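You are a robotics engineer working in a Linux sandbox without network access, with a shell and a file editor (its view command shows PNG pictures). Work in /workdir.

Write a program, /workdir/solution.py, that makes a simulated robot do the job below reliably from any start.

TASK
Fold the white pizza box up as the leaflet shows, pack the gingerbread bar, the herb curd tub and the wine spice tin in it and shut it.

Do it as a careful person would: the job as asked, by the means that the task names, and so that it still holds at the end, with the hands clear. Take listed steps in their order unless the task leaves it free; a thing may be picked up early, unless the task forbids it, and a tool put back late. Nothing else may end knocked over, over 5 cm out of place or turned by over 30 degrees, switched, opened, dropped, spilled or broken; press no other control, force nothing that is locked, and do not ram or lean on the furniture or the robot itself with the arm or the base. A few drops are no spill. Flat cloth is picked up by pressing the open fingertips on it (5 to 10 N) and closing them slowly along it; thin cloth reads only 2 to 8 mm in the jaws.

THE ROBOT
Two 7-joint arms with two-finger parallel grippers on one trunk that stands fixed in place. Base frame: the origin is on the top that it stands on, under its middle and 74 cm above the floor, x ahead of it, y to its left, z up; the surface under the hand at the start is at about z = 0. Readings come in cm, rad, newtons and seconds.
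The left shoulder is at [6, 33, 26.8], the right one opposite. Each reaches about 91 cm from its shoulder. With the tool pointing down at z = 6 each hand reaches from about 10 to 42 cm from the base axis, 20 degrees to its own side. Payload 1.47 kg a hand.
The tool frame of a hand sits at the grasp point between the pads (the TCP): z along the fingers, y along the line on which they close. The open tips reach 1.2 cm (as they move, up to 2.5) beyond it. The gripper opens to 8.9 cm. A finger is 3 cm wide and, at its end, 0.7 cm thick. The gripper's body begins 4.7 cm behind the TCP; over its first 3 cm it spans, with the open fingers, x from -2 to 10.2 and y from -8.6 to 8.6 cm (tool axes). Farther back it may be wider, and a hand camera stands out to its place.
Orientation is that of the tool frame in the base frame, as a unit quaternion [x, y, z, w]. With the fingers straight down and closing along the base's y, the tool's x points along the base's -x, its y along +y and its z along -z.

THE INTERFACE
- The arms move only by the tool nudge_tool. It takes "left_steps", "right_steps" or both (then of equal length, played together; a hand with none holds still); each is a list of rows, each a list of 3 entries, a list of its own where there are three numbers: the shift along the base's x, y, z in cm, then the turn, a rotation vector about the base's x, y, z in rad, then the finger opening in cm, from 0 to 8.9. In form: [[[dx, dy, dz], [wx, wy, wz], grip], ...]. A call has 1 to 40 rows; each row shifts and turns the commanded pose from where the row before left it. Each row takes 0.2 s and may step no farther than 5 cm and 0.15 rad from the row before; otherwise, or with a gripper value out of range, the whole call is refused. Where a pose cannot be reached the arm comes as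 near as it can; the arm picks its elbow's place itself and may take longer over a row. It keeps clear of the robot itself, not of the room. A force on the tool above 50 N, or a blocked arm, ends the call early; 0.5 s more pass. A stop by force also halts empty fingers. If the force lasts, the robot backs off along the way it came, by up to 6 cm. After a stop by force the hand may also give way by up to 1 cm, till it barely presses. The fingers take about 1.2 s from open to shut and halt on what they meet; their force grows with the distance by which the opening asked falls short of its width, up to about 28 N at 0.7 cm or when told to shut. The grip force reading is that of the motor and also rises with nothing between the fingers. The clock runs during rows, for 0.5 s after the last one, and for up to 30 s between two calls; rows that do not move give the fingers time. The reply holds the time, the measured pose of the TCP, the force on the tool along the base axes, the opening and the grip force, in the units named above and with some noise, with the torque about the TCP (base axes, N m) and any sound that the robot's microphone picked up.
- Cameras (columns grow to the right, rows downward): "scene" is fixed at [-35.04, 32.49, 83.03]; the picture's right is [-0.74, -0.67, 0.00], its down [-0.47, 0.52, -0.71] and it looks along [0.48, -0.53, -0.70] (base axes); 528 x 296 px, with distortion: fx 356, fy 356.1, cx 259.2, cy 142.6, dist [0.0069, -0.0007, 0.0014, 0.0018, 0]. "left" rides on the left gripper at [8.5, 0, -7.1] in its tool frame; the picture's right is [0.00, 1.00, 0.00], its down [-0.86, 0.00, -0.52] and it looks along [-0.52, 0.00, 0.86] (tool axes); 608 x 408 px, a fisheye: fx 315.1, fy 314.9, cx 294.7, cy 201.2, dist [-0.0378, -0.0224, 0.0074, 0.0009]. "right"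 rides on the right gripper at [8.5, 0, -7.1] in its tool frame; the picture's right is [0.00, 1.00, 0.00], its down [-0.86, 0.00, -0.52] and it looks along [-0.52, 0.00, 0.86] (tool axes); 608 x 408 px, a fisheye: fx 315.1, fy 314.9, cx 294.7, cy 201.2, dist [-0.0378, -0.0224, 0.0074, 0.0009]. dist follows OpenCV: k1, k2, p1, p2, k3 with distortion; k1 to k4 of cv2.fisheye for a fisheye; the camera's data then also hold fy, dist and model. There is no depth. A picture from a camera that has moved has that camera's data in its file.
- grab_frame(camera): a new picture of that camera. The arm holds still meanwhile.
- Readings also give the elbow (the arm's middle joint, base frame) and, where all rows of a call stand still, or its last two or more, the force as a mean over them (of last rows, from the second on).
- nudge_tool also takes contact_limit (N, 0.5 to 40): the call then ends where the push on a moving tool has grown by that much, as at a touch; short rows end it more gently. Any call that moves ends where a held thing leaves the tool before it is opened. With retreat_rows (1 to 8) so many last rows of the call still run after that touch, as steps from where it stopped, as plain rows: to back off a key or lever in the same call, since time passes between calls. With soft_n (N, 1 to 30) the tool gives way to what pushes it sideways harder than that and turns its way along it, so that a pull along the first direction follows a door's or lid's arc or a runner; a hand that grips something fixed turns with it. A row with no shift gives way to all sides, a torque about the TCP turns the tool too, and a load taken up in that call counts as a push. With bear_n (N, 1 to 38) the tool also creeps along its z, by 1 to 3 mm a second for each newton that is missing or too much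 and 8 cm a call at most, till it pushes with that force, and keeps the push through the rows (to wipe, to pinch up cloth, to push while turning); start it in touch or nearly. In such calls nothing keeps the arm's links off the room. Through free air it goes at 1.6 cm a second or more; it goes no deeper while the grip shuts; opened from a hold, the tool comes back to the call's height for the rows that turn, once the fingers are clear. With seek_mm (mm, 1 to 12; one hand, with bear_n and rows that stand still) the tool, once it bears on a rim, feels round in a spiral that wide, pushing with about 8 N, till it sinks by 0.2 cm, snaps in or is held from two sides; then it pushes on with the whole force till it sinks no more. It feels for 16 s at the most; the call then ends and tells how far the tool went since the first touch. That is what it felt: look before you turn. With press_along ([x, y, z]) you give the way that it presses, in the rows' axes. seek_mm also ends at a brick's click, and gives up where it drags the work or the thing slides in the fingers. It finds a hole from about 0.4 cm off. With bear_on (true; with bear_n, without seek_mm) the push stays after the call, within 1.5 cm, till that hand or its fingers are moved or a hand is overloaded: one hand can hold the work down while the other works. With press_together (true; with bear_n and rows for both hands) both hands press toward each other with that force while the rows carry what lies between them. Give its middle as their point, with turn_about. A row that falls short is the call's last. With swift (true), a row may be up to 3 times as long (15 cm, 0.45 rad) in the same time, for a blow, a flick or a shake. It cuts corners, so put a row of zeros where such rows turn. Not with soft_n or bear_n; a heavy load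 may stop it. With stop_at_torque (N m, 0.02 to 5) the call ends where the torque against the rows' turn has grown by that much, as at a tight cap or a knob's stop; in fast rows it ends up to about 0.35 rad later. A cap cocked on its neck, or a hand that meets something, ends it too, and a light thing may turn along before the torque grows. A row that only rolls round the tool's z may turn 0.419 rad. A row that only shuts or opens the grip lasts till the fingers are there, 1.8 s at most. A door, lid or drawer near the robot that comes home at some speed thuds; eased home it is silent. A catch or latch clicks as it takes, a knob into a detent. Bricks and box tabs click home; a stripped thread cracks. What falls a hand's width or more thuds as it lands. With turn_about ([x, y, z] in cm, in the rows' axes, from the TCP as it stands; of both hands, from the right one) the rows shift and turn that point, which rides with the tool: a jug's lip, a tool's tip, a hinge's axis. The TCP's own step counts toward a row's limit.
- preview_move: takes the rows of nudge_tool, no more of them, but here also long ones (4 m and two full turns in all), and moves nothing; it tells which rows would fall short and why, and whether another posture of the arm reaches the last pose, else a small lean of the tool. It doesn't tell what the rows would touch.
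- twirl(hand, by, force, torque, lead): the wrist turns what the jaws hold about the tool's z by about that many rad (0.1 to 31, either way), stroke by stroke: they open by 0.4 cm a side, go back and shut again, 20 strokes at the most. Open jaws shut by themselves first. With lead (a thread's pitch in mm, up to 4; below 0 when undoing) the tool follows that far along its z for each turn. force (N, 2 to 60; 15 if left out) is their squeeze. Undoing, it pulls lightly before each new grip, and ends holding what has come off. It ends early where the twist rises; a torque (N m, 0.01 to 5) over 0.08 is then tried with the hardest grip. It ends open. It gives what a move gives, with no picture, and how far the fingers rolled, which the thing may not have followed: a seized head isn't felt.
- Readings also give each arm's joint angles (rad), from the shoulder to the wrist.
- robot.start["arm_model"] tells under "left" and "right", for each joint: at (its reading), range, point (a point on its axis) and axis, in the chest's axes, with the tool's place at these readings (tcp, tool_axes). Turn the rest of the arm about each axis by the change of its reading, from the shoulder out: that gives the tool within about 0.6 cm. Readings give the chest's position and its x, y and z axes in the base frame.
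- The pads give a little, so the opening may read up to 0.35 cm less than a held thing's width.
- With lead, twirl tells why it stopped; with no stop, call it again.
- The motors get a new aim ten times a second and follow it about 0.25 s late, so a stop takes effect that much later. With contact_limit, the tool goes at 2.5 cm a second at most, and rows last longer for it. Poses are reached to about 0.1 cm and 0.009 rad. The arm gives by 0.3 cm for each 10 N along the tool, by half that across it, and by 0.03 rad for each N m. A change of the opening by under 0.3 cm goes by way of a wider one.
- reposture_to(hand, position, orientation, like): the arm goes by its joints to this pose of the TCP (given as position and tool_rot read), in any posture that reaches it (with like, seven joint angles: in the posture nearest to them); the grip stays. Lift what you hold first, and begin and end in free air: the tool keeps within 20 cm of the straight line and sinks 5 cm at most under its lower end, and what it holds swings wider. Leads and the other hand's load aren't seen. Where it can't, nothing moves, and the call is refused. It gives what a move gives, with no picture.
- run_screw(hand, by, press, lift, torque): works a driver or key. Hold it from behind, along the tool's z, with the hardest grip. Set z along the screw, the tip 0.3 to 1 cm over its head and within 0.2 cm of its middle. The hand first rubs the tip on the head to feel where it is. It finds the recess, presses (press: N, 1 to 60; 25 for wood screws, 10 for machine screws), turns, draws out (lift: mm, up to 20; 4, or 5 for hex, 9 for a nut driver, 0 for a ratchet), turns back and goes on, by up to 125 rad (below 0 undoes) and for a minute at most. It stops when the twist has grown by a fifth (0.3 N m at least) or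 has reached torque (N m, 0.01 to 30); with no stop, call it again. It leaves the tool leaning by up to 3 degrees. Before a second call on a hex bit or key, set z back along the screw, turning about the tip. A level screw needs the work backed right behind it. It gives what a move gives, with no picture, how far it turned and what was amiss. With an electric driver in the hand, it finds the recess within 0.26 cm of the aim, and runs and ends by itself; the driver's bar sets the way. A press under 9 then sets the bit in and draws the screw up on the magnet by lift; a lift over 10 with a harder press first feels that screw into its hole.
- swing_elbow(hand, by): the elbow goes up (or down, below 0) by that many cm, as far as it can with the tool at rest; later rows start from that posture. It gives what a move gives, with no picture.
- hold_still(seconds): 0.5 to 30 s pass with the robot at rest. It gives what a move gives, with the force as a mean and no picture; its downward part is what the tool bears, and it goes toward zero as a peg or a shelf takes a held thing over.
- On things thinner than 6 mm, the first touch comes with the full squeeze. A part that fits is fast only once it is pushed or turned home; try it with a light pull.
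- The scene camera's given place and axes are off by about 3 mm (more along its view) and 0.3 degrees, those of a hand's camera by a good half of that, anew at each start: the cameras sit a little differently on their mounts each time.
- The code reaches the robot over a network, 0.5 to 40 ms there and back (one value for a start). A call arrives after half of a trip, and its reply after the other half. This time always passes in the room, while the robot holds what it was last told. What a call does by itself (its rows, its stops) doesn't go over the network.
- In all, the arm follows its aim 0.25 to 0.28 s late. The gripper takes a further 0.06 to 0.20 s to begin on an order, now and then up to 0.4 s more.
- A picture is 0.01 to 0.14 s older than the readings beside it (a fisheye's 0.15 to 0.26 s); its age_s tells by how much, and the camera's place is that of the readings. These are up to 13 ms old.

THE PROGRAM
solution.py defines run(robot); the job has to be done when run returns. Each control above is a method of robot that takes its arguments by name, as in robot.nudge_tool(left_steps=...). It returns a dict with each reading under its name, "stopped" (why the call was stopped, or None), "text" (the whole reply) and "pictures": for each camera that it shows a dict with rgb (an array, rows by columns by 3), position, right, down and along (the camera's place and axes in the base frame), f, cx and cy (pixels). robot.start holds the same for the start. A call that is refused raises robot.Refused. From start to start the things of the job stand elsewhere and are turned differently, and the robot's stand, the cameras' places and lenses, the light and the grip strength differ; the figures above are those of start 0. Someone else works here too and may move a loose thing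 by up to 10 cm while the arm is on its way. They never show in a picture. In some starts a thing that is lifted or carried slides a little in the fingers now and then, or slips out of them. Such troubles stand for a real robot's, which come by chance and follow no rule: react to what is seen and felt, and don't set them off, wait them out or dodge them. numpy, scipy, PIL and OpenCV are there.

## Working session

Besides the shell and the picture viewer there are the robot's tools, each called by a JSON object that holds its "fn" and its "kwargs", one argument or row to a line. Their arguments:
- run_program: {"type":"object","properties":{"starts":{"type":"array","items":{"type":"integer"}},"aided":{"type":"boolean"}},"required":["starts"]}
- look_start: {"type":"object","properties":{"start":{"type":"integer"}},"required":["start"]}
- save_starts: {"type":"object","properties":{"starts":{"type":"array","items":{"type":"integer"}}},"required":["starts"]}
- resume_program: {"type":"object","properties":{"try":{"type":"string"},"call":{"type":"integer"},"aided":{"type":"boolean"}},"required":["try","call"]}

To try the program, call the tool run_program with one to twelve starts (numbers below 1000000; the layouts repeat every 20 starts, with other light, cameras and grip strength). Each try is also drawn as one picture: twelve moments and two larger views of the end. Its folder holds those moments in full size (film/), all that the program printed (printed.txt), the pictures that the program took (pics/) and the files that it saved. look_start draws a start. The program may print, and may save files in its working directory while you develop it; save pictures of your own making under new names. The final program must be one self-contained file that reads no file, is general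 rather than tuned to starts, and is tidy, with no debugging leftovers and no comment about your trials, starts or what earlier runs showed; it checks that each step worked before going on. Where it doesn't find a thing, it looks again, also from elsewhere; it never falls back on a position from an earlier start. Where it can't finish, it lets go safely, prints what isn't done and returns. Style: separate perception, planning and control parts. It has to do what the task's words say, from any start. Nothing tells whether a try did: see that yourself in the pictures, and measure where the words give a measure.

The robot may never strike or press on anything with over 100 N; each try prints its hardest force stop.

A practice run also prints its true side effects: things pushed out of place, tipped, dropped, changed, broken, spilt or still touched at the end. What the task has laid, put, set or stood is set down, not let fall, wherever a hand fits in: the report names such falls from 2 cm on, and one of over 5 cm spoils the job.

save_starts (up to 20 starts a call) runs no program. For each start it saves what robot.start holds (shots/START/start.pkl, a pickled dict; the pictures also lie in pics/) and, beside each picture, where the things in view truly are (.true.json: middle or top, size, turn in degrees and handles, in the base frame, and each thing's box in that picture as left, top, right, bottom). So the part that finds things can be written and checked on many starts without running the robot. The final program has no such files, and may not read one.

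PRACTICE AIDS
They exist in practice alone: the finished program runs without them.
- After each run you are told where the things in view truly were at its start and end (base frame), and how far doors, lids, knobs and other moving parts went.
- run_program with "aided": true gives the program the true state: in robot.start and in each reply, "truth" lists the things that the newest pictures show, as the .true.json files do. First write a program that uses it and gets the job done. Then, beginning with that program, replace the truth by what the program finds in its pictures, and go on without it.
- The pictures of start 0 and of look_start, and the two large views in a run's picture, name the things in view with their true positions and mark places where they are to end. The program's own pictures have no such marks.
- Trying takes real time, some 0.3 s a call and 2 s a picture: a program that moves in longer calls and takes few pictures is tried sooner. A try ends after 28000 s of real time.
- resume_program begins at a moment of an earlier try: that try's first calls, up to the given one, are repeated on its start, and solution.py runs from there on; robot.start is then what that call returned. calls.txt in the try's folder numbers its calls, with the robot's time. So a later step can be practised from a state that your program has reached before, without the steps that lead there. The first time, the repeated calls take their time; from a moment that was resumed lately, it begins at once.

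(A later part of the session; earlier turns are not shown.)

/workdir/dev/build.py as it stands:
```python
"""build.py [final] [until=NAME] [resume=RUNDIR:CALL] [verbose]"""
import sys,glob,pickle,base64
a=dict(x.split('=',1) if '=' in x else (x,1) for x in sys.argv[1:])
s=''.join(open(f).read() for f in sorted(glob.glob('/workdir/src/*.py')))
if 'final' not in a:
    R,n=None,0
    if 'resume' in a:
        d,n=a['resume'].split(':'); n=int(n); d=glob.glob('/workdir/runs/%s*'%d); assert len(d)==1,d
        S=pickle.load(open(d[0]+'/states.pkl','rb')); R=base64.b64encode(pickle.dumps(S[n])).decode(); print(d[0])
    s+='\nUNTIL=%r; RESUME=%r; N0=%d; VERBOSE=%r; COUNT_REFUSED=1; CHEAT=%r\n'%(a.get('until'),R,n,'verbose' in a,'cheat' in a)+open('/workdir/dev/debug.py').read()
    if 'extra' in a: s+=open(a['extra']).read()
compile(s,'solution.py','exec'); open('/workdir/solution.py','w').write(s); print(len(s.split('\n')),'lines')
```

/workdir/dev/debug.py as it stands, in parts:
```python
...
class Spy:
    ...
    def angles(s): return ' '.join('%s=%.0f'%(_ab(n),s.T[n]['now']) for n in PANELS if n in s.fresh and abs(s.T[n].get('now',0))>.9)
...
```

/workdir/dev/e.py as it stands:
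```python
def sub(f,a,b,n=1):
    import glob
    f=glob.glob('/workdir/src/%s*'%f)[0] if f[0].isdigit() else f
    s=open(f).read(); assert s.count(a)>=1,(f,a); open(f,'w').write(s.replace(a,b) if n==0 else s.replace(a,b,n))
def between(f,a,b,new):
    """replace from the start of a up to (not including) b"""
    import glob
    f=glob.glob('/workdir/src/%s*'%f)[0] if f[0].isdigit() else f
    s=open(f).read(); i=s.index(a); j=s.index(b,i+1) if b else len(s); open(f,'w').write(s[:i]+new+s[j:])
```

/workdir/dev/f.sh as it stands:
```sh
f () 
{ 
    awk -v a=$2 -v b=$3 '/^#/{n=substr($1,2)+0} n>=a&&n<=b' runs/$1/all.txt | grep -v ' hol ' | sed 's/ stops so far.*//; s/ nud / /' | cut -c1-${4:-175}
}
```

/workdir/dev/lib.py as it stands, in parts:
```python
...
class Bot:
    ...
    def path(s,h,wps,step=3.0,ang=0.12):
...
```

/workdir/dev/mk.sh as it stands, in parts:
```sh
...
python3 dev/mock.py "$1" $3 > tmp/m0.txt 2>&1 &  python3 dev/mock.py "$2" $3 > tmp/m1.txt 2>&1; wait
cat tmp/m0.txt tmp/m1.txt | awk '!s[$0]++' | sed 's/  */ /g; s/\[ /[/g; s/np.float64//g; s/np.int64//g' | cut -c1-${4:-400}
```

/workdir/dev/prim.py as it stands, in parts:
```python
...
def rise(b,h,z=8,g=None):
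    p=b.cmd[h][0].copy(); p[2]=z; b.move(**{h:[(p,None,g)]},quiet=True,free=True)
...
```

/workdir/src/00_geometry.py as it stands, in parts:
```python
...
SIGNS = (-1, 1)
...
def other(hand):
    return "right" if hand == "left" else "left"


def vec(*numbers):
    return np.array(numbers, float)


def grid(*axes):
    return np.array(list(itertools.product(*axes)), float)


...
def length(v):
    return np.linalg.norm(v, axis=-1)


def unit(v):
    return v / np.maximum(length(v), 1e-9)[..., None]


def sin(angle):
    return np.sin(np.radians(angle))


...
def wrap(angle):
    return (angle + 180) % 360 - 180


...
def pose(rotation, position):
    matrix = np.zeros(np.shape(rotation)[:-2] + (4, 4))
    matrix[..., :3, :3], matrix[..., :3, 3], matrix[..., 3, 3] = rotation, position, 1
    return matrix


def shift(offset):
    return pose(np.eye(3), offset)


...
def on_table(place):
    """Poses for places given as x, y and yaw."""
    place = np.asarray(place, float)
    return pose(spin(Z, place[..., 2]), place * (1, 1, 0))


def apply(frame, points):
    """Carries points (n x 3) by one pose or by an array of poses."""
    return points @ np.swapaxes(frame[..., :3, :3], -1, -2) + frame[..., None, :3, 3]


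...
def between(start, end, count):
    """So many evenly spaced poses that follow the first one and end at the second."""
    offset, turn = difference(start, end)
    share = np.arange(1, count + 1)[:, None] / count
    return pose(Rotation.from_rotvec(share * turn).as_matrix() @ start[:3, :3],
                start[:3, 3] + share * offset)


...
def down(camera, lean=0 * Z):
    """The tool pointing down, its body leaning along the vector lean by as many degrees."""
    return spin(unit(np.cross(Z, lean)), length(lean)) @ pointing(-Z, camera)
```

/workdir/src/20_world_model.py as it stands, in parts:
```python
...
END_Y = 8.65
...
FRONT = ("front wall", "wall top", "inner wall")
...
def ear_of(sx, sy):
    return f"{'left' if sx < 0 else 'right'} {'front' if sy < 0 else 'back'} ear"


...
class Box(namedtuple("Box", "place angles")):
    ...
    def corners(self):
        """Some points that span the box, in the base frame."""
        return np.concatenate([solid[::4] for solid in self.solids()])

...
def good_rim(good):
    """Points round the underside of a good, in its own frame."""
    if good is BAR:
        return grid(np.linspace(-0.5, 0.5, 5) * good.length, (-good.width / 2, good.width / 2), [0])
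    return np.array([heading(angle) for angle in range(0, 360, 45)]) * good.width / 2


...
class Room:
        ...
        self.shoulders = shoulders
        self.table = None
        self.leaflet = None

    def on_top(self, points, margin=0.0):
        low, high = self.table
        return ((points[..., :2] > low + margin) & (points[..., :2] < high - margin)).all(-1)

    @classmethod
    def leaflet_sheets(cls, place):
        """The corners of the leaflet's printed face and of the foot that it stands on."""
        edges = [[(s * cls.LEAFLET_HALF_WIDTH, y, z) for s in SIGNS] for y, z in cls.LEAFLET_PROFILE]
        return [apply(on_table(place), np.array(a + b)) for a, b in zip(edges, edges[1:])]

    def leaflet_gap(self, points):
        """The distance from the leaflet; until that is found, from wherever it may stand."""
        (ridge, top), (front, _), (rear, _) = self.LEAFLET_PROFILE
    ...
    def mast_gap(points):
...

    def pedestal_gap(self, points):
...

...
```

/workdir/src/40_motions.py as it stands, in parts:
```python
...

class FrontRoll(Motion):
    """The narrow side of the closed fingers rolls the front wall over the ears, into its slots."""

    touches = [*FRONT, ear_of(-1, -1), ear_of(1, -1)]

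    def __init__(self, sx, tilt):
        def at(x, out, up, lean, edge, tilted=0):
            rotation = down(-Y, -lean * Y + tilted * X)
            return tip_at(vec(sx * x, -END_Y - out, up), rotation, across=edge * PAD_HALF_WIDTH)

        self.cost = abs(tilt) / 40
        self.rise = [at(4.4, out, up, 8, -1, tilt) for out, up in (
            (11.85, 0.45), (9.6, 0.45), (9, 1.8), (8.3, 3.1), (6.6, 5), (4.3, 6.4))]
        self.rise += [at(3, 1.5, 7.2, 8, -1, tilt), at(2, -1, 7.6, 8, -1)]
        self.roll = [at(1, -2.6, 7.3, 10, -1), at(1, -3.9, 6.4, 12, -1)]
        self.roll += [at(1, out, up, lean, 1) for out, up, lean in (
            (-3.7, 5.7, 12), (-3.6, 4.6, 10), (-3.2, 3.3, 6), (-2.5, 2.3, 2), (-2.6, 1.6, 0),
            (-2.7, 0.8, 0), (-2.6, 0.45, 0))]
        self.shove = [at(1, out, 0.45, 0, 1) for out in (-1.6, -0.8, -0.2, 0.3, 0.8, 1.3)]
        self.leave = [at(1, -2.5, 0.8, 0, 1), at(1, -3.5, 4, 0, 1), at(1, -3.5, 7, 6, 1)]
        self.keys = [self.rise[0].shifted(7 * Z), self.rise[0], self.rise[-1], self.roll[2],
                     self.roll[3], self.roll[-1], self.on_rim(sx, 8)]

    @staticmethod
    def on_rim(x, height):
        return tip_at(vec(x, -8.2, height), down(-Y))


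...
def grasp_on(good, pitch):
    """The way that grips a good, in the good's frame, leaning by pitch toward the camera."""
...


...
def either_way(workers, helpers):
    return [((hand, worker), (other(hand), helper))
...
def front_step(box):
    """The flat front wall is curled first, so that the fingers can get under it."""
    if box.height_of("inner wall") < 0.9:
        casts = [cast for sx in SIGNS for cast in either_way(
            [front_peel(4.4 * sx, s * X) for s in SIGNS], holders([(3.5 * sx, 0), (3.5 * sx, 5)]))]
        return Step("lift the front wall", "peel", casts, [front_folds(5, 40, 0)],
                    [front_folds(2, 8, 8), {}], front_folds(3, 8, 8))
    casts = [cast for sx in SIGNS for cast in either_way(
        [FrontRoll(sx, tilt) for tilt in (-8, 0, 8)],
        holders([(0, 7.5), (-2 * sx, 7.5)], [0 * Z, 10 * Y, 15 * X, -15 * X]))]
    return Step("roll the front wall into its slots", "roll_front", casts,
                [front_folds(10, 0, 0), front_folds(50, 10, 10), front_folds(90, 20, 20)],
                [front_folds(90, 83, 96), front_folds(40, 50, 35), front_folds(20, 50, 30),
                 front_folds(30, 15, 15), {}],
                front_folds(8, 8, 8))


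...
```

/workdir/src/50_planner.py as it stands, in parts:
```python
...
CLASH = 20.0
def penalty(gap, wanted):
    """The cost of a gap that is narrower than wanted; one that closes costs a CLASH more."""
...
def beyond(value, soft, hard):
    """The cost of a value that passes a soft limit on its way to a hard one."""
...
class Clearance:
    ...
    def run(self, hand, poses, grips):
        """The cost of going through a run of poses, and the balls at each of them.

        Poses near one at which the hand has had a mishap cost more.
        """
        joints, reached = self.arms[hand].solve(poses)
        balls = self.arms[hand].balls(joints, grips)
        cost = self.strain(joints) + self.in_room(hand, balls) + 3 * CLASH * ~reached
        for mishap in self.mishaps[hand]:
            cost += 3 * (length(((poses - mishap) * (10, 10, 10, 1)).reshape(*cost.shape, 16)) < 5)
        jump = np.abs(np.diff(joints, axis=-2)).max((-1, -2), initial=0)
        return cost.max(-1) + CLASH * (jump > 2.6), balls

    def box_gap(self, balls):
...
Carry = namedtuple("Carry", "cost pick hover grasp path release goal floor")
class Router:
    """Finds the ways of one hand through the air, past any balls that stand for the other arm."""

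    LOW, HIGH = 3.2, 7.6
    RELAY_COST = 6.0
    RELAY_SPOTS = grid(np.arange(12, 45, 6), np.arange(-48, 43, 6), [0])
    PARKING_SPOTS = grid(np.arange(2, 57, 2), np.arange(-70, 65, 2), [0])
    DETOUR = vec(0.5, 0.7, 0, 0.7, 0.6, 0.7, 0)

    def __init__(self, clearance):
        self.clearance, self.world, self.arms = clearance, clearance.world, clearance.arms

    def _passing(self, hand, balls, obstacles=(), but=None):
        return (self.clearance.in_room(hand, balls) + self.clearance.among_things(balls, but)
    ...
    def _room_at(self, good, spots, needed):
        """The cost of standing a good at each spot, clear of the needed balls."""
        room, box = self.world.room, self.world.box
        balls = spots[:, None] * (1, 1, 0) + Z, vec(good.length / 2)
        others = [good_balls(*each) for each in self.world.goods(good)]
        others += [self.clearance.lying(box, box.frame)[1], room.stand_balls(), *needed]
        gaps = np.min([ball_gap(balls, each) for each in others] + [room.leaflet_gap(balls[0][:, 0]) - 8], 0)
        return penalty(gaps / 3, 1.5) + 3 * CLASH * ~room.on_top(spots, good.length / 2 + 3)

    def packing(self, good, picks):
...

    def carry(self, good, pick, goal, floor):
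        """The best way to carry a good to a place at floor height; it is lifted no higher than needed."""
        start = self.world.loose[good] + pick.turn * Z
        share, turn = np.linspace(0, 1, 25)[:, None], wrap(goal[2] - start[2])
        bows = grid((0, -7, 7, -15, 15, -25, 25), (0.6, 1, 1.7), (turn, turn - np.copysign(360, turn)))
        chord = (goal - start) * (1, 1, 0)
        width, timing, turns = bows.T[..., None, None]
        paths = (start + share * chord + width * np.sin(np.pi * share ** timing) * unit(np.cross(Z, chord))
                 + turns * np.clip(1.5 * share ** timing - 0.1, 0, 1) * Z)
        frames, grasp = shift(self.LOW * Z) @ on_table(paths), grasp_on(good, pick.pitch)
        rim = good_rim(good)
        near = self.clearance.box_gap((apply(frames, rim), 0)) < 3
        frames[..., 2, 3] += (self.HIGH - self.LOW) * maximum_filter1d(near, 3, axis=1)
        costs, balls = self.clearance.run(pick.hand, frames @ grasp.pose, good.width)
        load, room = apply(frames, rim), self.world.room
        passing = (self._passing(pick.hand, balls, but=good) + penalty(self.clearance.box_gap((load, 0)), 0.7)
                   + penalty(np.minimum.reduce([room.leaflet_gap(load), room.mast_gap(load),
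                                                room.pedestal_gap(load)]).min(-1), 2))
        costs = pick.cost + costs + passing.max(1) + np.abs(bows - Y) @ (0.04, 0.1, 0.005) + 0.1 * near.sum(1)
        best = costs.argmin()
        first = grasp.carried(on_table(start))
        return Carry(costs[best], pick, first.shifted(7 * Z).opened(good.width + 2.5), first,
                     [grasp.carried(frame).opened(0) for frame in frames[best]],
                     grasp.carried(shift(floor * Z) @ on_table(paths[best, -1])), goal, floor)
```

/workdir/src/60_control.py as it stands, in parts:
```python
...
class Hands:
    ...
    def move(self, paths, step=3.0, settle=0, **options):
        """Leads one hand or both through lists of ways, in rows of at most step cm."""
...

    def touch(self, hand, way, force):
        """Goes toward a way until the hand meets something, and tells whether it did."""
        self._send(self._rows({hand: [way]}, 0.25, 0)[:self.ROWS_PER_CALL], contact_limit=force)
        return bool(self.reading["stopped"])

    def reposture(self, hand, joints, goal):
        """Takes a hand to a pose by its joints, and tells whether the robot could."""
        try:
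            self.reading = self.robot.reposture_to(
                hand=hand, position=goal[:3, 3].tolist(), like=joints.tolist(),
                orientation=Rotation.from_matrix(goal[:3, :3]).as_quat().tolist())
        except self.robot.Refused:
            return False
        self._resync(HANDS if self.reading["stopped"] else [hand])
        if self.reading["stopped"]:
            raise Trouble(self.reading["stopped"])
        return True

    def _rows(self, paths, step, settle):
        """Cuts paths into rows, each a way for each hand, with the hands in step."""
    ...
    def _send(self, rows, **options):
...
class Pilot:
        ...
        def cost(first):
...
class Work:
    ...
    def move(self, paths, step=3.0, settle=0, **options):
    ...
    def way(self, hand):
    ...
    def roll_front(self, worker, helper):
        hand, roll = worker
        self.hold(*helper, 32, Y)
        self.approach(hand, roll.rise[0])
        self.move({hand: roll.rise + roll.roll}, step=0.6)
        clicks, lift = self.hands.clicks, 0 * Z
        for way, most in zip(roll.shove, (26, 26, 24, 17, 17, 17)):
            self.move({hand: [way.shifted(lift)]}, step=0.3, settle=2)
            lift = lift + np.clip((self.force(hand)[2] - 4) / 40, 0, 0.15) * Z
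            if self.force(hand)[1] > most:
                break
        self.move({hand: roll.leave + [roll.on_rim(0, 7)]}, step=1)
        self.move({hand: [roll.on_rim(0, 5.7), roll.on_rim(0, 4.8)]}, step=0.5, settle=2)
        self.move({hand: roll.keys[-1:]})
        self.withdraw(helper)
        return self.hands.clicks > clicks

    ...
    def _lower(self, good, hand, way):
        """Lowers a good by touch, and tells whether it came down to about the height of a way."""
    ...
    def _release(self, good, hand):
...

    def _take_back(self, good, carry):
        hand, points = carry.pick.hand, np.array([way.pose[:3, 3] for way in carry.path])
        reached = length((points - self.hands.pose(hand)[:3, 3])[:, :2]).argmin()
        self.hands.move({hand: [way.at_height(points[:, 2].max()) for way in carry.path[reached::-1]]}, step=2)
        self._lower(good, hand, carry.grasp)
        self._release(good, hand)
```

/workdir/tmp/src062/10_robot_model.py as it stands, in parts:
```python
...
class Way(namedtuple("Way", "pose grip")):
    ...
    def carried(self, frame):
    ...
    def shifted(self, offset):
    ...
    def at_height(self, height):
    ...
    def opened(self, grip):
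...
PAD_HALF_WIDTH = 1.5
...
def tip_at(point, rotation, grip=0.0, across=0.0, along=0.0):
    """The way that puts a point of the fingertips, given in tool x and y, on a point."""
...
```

```bash
cd /workdir; cat > tmp/ed.py <<'EOF'
exec(open('dev/e.py').read())
between('20','    def on_top(self','    @classmethod','''    def edge_gap(self, points):
        """How far within the table's edges points are."""
        low, high = self.table
        return np.minimum(points[..., :2] - low, high - points[..., :2]).min(-1)

    def on_top(self, points, margin=0.0):
        return self.edge_gap(points) > margin

''')
sub('50','''        return penalty(gaps / 3, 1.5) + 3 * CLASH * ~room.on_top(spots, good.length / 2 + 3)
''','''        return penalty(gaps / 3, 1.5) + 3 * beyond(room.edge_gap(spots) - good.length / 2, 12, 3)
''')
between('50','    def carry(self, good',None,'''    def carry(self, good, pick, goal, floor):
        """The best way to carry a good to a place at floor height.

        Lest it slip, it is kept over the table and low, and goes over the lid only if it must.
        """
        start = self.world.loose[good] + pick.turn * Z
        share, turn = np.linspace(0, 1, 25)[:, None], wrap(goal[2] - start[2])
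        turns = (turn, turn - np.copysign(360, turn))
        bows = np.vstack([grid((0, -7, 7, -15, 15, -25, 25), (0.6, 1, 1.7), turns), grid((0, -7, 7), [1], turns)])
        aloft = np.arange(len(bows)) >= len(bows) - 6
        chord = (goal - start) * (1, 1, 0)
        width, timing, turns = bows.T[..., None, None]
        paths = (start + share * chord + width * np.sin(np.pi * share ** timing) * unit(np.cross(Z, chord))
                 + turns * np.clip(1.5 * share ** timing - 0.1, 0, 1) * Z)
        frames, grasp = shift(self.LOW * Z) @ on_table(paths), grasp_on(good, pick.pitch)
        rim = good_rim(good)
        near = self.clearance.box_gap((apply(frames, rim), 0)) < 3
        frames[..., 2, 3] += (self.HIGH - self.LOW) * maximum_filter1d(near, 3, axis=1)
        frames[aloft, 1:-1, 2, 3] = max(self.world.box.corners[:, 2].max() + 3, self.HIGH)
        costs, balls = self.clearance.run(pick.hand, frames @ grasp.pose, good.width)
        load, room = apply(frames, rim), self.world.room
        passing = (self._passing(pick.hand, balls, but=good) + penalty(self.clearance.box_gap((load, 0)), 0.7)
                   + penalty(np.minimum.reduce([room.leaflet_gap(load), room.mast_gap(load),
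                                                room.pedestal_gap(load)]).min(-1), 2)
                   + 0.3 * np.maximum(30 - length((paths - self.arms[other(pick.hand)].shoulder)[..., :2]), 0))
        costs += (pick.cost + passing.max(1) + np.abs(bows - Y) @ (0.04, 0.1, 0.005) + self.ALOFT_COST * aloft
                  + (0.1 * near + 0.15 * np.maximum(5 - room.edge_gap(load).min(-1), 0)).sum(1))
        best = costs.argmin()
        first = grasp.carried(on_table(start))
        return Carry(costs[best], pick, first.shifted(7 * Z).opened(good.width + 2.5), first,
                     [grasp.carried(frame).opened(0) for frame in frames[best]],
                     grasp.carried(shift(floor * Z) @ on_table(paths[best, -1])), goal, floor)
''')
sub('50','''    RELAY_COST = 6.0
''','''    RELAY_COST, ALOFT_COST = 6.0, 9.0
''')
sub('50','''            cost += 3 * (length(((poses - mishap) * (10, 10, 10, 1)).reshape(*cost.shape, 16)) < 5)
''','''            cost += 2 * (length(((poses - mishap) * (10, 10, 10, 1)).reshape(*cost.shape, 16)) < 5)
            cost += length((poses - mishap)[..., :3, 3]) < 6
''')
between('60','    def _take_back(self',None,'''    def _take_back(self, good, carry):
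        """Sets a good down where it came from, or as near to there as the hand gets."""
        hand, points = carry.pick.hand, np.array([way.pose[:3, 3] for way in carry.path])
        reached = length((points - self.hands.pose(hand)[:3, 3])[:, :2]).argmin()
        with suppress(Trouble):
            self.hands.move({hand: carry.path[max(reached - 1, 0)::-1]}, step=2)
        self._lower(good, hand, self.hands.aim[hand].at_height(carry.grasp.pose[2, 3]))
        self._release(good, hand)
''')
between('60','    def touch(self','    def reposture(self','''    def touch(self, hand, way, force):
        """Goes toward a way until the hand meets something."""
        rows = self._rows({hand: [way]}, 0.25, 0)
        for first in range(0, len(rows), self.ROWS_PER_CALL):
            self._send(rows[first:first + self.ROWS_PER_CALL], contact_limit=force)
            if self.reading["stopped"]:
                return

''')
EOF
python3 tmp/ed.py; grep -n "touch(" src/*.py; sed -n 1,135p src/00_geometry.py | grep -n "^def \|^import\|^from"; OMP_NUM_THREADS=1 python3 tmp/t12.py 2>&1 | sed 's/np.float64//g; s/np.int64//g; s/  */ /g' | cut -c1-300 | head -14
```

```text
src/60_control.py:58:    def touch(self, hand, way, force):
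src/60_control.py:503:        self.hands.touch(hand, way.shifted(-0.3 * Z).opened(0), 3)
8:import itertools
9:import re
10:from collections import namedtuple
11:from contextlib import contextmanager, suppress
12:from functools import cached_property, partial
14:import cv2
15:import numpy as np
16:from scipy.ndimage import maximum_filter1d
17:from scipy.spatial.transform import Rotation
32:def other(hand):
36:def vec(*numbers):
40:def grid(*axes):
44:def area_round(x, y):
49:def length(v):
53:def unit(v):
57:def sin(angle):
61:def cos(angle):
65:def wrap(angle):
69:def heading(angle):
74:def spin(axis, angle):
81:def pose(rotation, position):
87:def shift(offset):
91:def turn_about(point, axis, angle):
96:def on_table(place):
102:def apply(frame, points):
107:def difference(start, end):
113:def between(start, end, count):
121:def stages(start, end, count):
126:def pointing(fingers, camera):
133:def down(camera, lean=0 * Z):
maxrss MB 80.71484375
[ 46.5 -6.1 275. ] (array([ -7., -61.]), array([62., 58.]))
gingerbread bar [((1.0), 'r', 0, 12), ((1.4), 'r', 0, 24), ((2.4), 'r', 0, 0), ((2.4), 'r', 180, -12), ((2.5), 'r', 180, 0), ((3.9), 'r', 180, -24)]
 ging 11 ('right', (0), 12) 1.0 [ 22. 3.1 360. ] strain 0.0 ok True leaf 8.0(24, 18) wall 11.0(13, 27) mast 13.6(24, 1) ped 11.5(0, 24) box 3.4 other 168.1 wrist 22.4 [[33.0, -40.0], [31.0, -29.0], [28.0, -19.0], [25.0, -8.0], [22.0, 3.0]]
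 ging 11 ('right', (0), 12) 1.0 [ 22. 3.1 360. ] strain 0.0 ok True leaf 8.0(24, 18) wall 11.0(13, 27) mast 13.6(24, 1) ped 11.5(0, 24) box 3.4 other 168.1 wrist 22.4 [[33.0, -40.0], [31.0, -29.0], [28.0, -19.0], [25.0, -8.0], [22.0, 3.0]]
20.82573127746582
herb curd tub [((1.1), 'l', 30, 12), ((1.3), 'l', 0, 24), ((1.3), 'l', 345, 24), ((1.4), 'l', 345, 12), ((1.4), 'l', 165, -12), ((1.4), 'l', 255, -12), ((1.5), 'l', 285, -24), ((1.5), 'l', 150, -24)]
 herb 3 ('left', (0), 24) 1.3 [ 18.7 10.1 360. ] strain 0.0 ok True leaf 2.7(18, 18) wall 15.8(9, 20) mast 11.2(24, 1) ped 11.8(24, 21) box 2.8 other 189.9 wrist 25.7 [[29.0, 46.0], [31.0, 36.0], [31.0, 26.0], [27.0, 18.0], [19.0, 10.0]]
 herb 3 ('left', (0), 24) 1.3 [ 18.7 10.1 360. ] strain 0.0 ok True leaf 2.7(18, 18) wall 15.8(9, 20) mast 11.2(24, 1) ped 11.8(24, 21) box 2.8 other 189.9 wrist 25.7 [[29.0, 46.0], [31.0, 36.0], [31.0, 26.0], [27.0, 18.0], [19.0, 10.0]]
1.7646892070770264
wine spice tin [((1.1), 'l', 0, 0), ((1.1), 'l', 120, 0), ((1.1), 'l', 240, 0), ((1.2), 'l', 0, 12), ((1.2), 'l', 105, -12), ((1.2), 'l', 120, -12), ((1.2), 'l', 240, -12), ((1.2), 'l', 315, 12)]
 wine 3 ('right', (0), -12) 1.9 [ 25.3 10.1 360. ] strain 0.0 ok True leaf 2.6(7, 9) wall 9.0(0, 18) mast 9.8(24, 24) ped 14.8(18, 20) box 2.8 other 167.8 wrist 37.8 [[44.0, 29.0], [39.0, 24.0], [34.0, 19.0], [30.0, 15.0], [25.0, 10.0]]
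 wine 3 ('right', (0), -12) 1.9 [ 25.3 10.1 360. ] strain 0.0 ok True leaf 2.6(7, 9) wall 9.0(0, 18) mast 9.8(24, 24) ped 14.8(18, 20) box 2.8 other 167.8 wrist 37.8 [[44.0, 29.0], [39.0, 24.0], [34.0, 19.0], [30.0, 15.0], [25.0, 10.0]]
1.8328754901885986
```

```bash
cd /workdir; cat > tmp/ed.py <<'EOF'
exec(open('dev/e.py').read())
sub('50','ALOFT_COST = 6.0, 9.0','ALOFT_COST = 6.0, 13.0')
between('40','class FrontRoll(Motion)','        self.shove = ','''class FrontRoll(Motion):
    """The narrow side of the closed fingers rolls the front wall over the ears, into its slots.

    On the way their tips press the wall's top flat, as else one of its two creases may take all the bend.
    """

    touches = [*FRONT, ear_of(-1, -1), ear_of(1, -1)]

    def __init__(self, sx, tilt, hooked):
        def at(x, out, up, lean, edge, tilted=0):
            rotation = down(-Y, -lean * Y + tilted * X)
            return tip_at(vec(sx * x, -END_Y - out, up), rotation, across=edge * PAD_HALF_WIDTH)

        self.cost = abs(tilt) / 40
        if hooked:
            self.rise = [at(4.4, out, 0.45, 8, -1, tilt) for out in (10, 5.4)]
            self.rise += [at(3, 4.1, 1.7, 8, -1, tilt), at(2, 3, 3.1, 10, -1)]
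            self.rise += [at(1, *each, -1) for each in ((1.6, 4, 15), (0.3, 4.3, 20), (0, 5.2, 25), (-0.6, 6, 25))]
        else:
            self.rise = [at(4.4, out, up, 8, -1, tilt) for out, up in (
                (11.85, 0.45), (9.6, 0.45), (9, 1.8), (8.3, 3.1), (6.6, 5), (4.3, 6.4))]
            self.rise += [at(3, 1.5, 7.2, 8, -1, tilt), at(2, -1, 7.6, 8, -1), at(1, -2.2, 7.2, 10, -1)]
        self.flatten = [at(1, 0.6, 5.5, 12, 1), at(1, 0.6, 4.85, 0, 1)]
        self.roll = [at(1, out, up, lean, 1) for out, up, lean in (
            (0.3, 5.4, 6), (-3.7, 5.5, 12), (-3.6, 4.6, 10), (-3.2, 3.3, 6), (-2.5, 2.3, 2), (-2.6, 1.6, 0),
            (-2.7, 0.8, 0), (-2.6, 0.45, 0))]
''')
sub('40','''self.rise[0], self.rise[-1], self.roll[2],
                     self.roll[3], self.roll[-1], self.on_rim(sx, 8)]''','''self.rise[0], self.rise[-2], self.roll[1],
                     self.roll[2], self.roll[-1], self.on_rim(sx, 8)]''')
sub('40','''    casts = [cast for sx in SIGNS for cast in either_way(
        [FrontRoll(sx, tilt) for tilt in (-8, 0, 8)],''','''    hooked = box.angles["wall top"] + box.angles["inner wall"] > 55
    casts = [cast for sx in SIGNS for cast in either_way(
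        [FrontRoll(sx, tilt, hooked) for tilt in (-8, 0, 8)],''')
sub('60','''        self.move({hand: roll.rise + roll.roll}, step=0.6)
''','''        self.move({hand: roll.rise}, step=0.6)
        self.move({hand: roll.flatten}, step=0.3, settle=2)
        self.move({hand: roll.roll}, step=0.6)
''')
EOF
python3 tmp/ed.py; . dev/f.sh; for r in 072_start2{0,1,2,3,5,8,9} 072_start3{1,3,5,6,9}; do grep -A22 "== roll the front" runs/$r/all.txt | grep -B1 -m1 click | sed 's/ stops so far.*//' | grep -o "FW=.*IW=[0-9]*" | tr '\n' '|'; echo; done; python3 dev/build.py "until=lift the lid"
```

```text
FW=90 WT=77 IW=102|FW=90 WT=82 IW=97|
FW=90 WT=76 IW=103|FW=90 WT=82 IW=97|
FW=90 WT=76 IW=103|FW=90 WT=81 IW=98|
FW=90 WT=77 IW=102|FW=90 WT=81 IW=98|
FW=90 WT=77 IW=102|FW=89 WT=81 IW=98|
FW=90 WT=77 IW=102|FW=89 WT=81 IW=98|
FW=90 WT=76 IW=103|FW=89 WT=82 IW=97|
FW=90 WT=78 IW=101|FW=89 WT=81 IW=98|
FW=90 WT=76 IW=102|FW=90 WT=85 IW=94|
FW=90 WT=78 IW=101|FW=90 WT=82 IW=97|

FW=90 WT=77 IW=102|FW=90 WT=82 IW=97|
2822 lines
```

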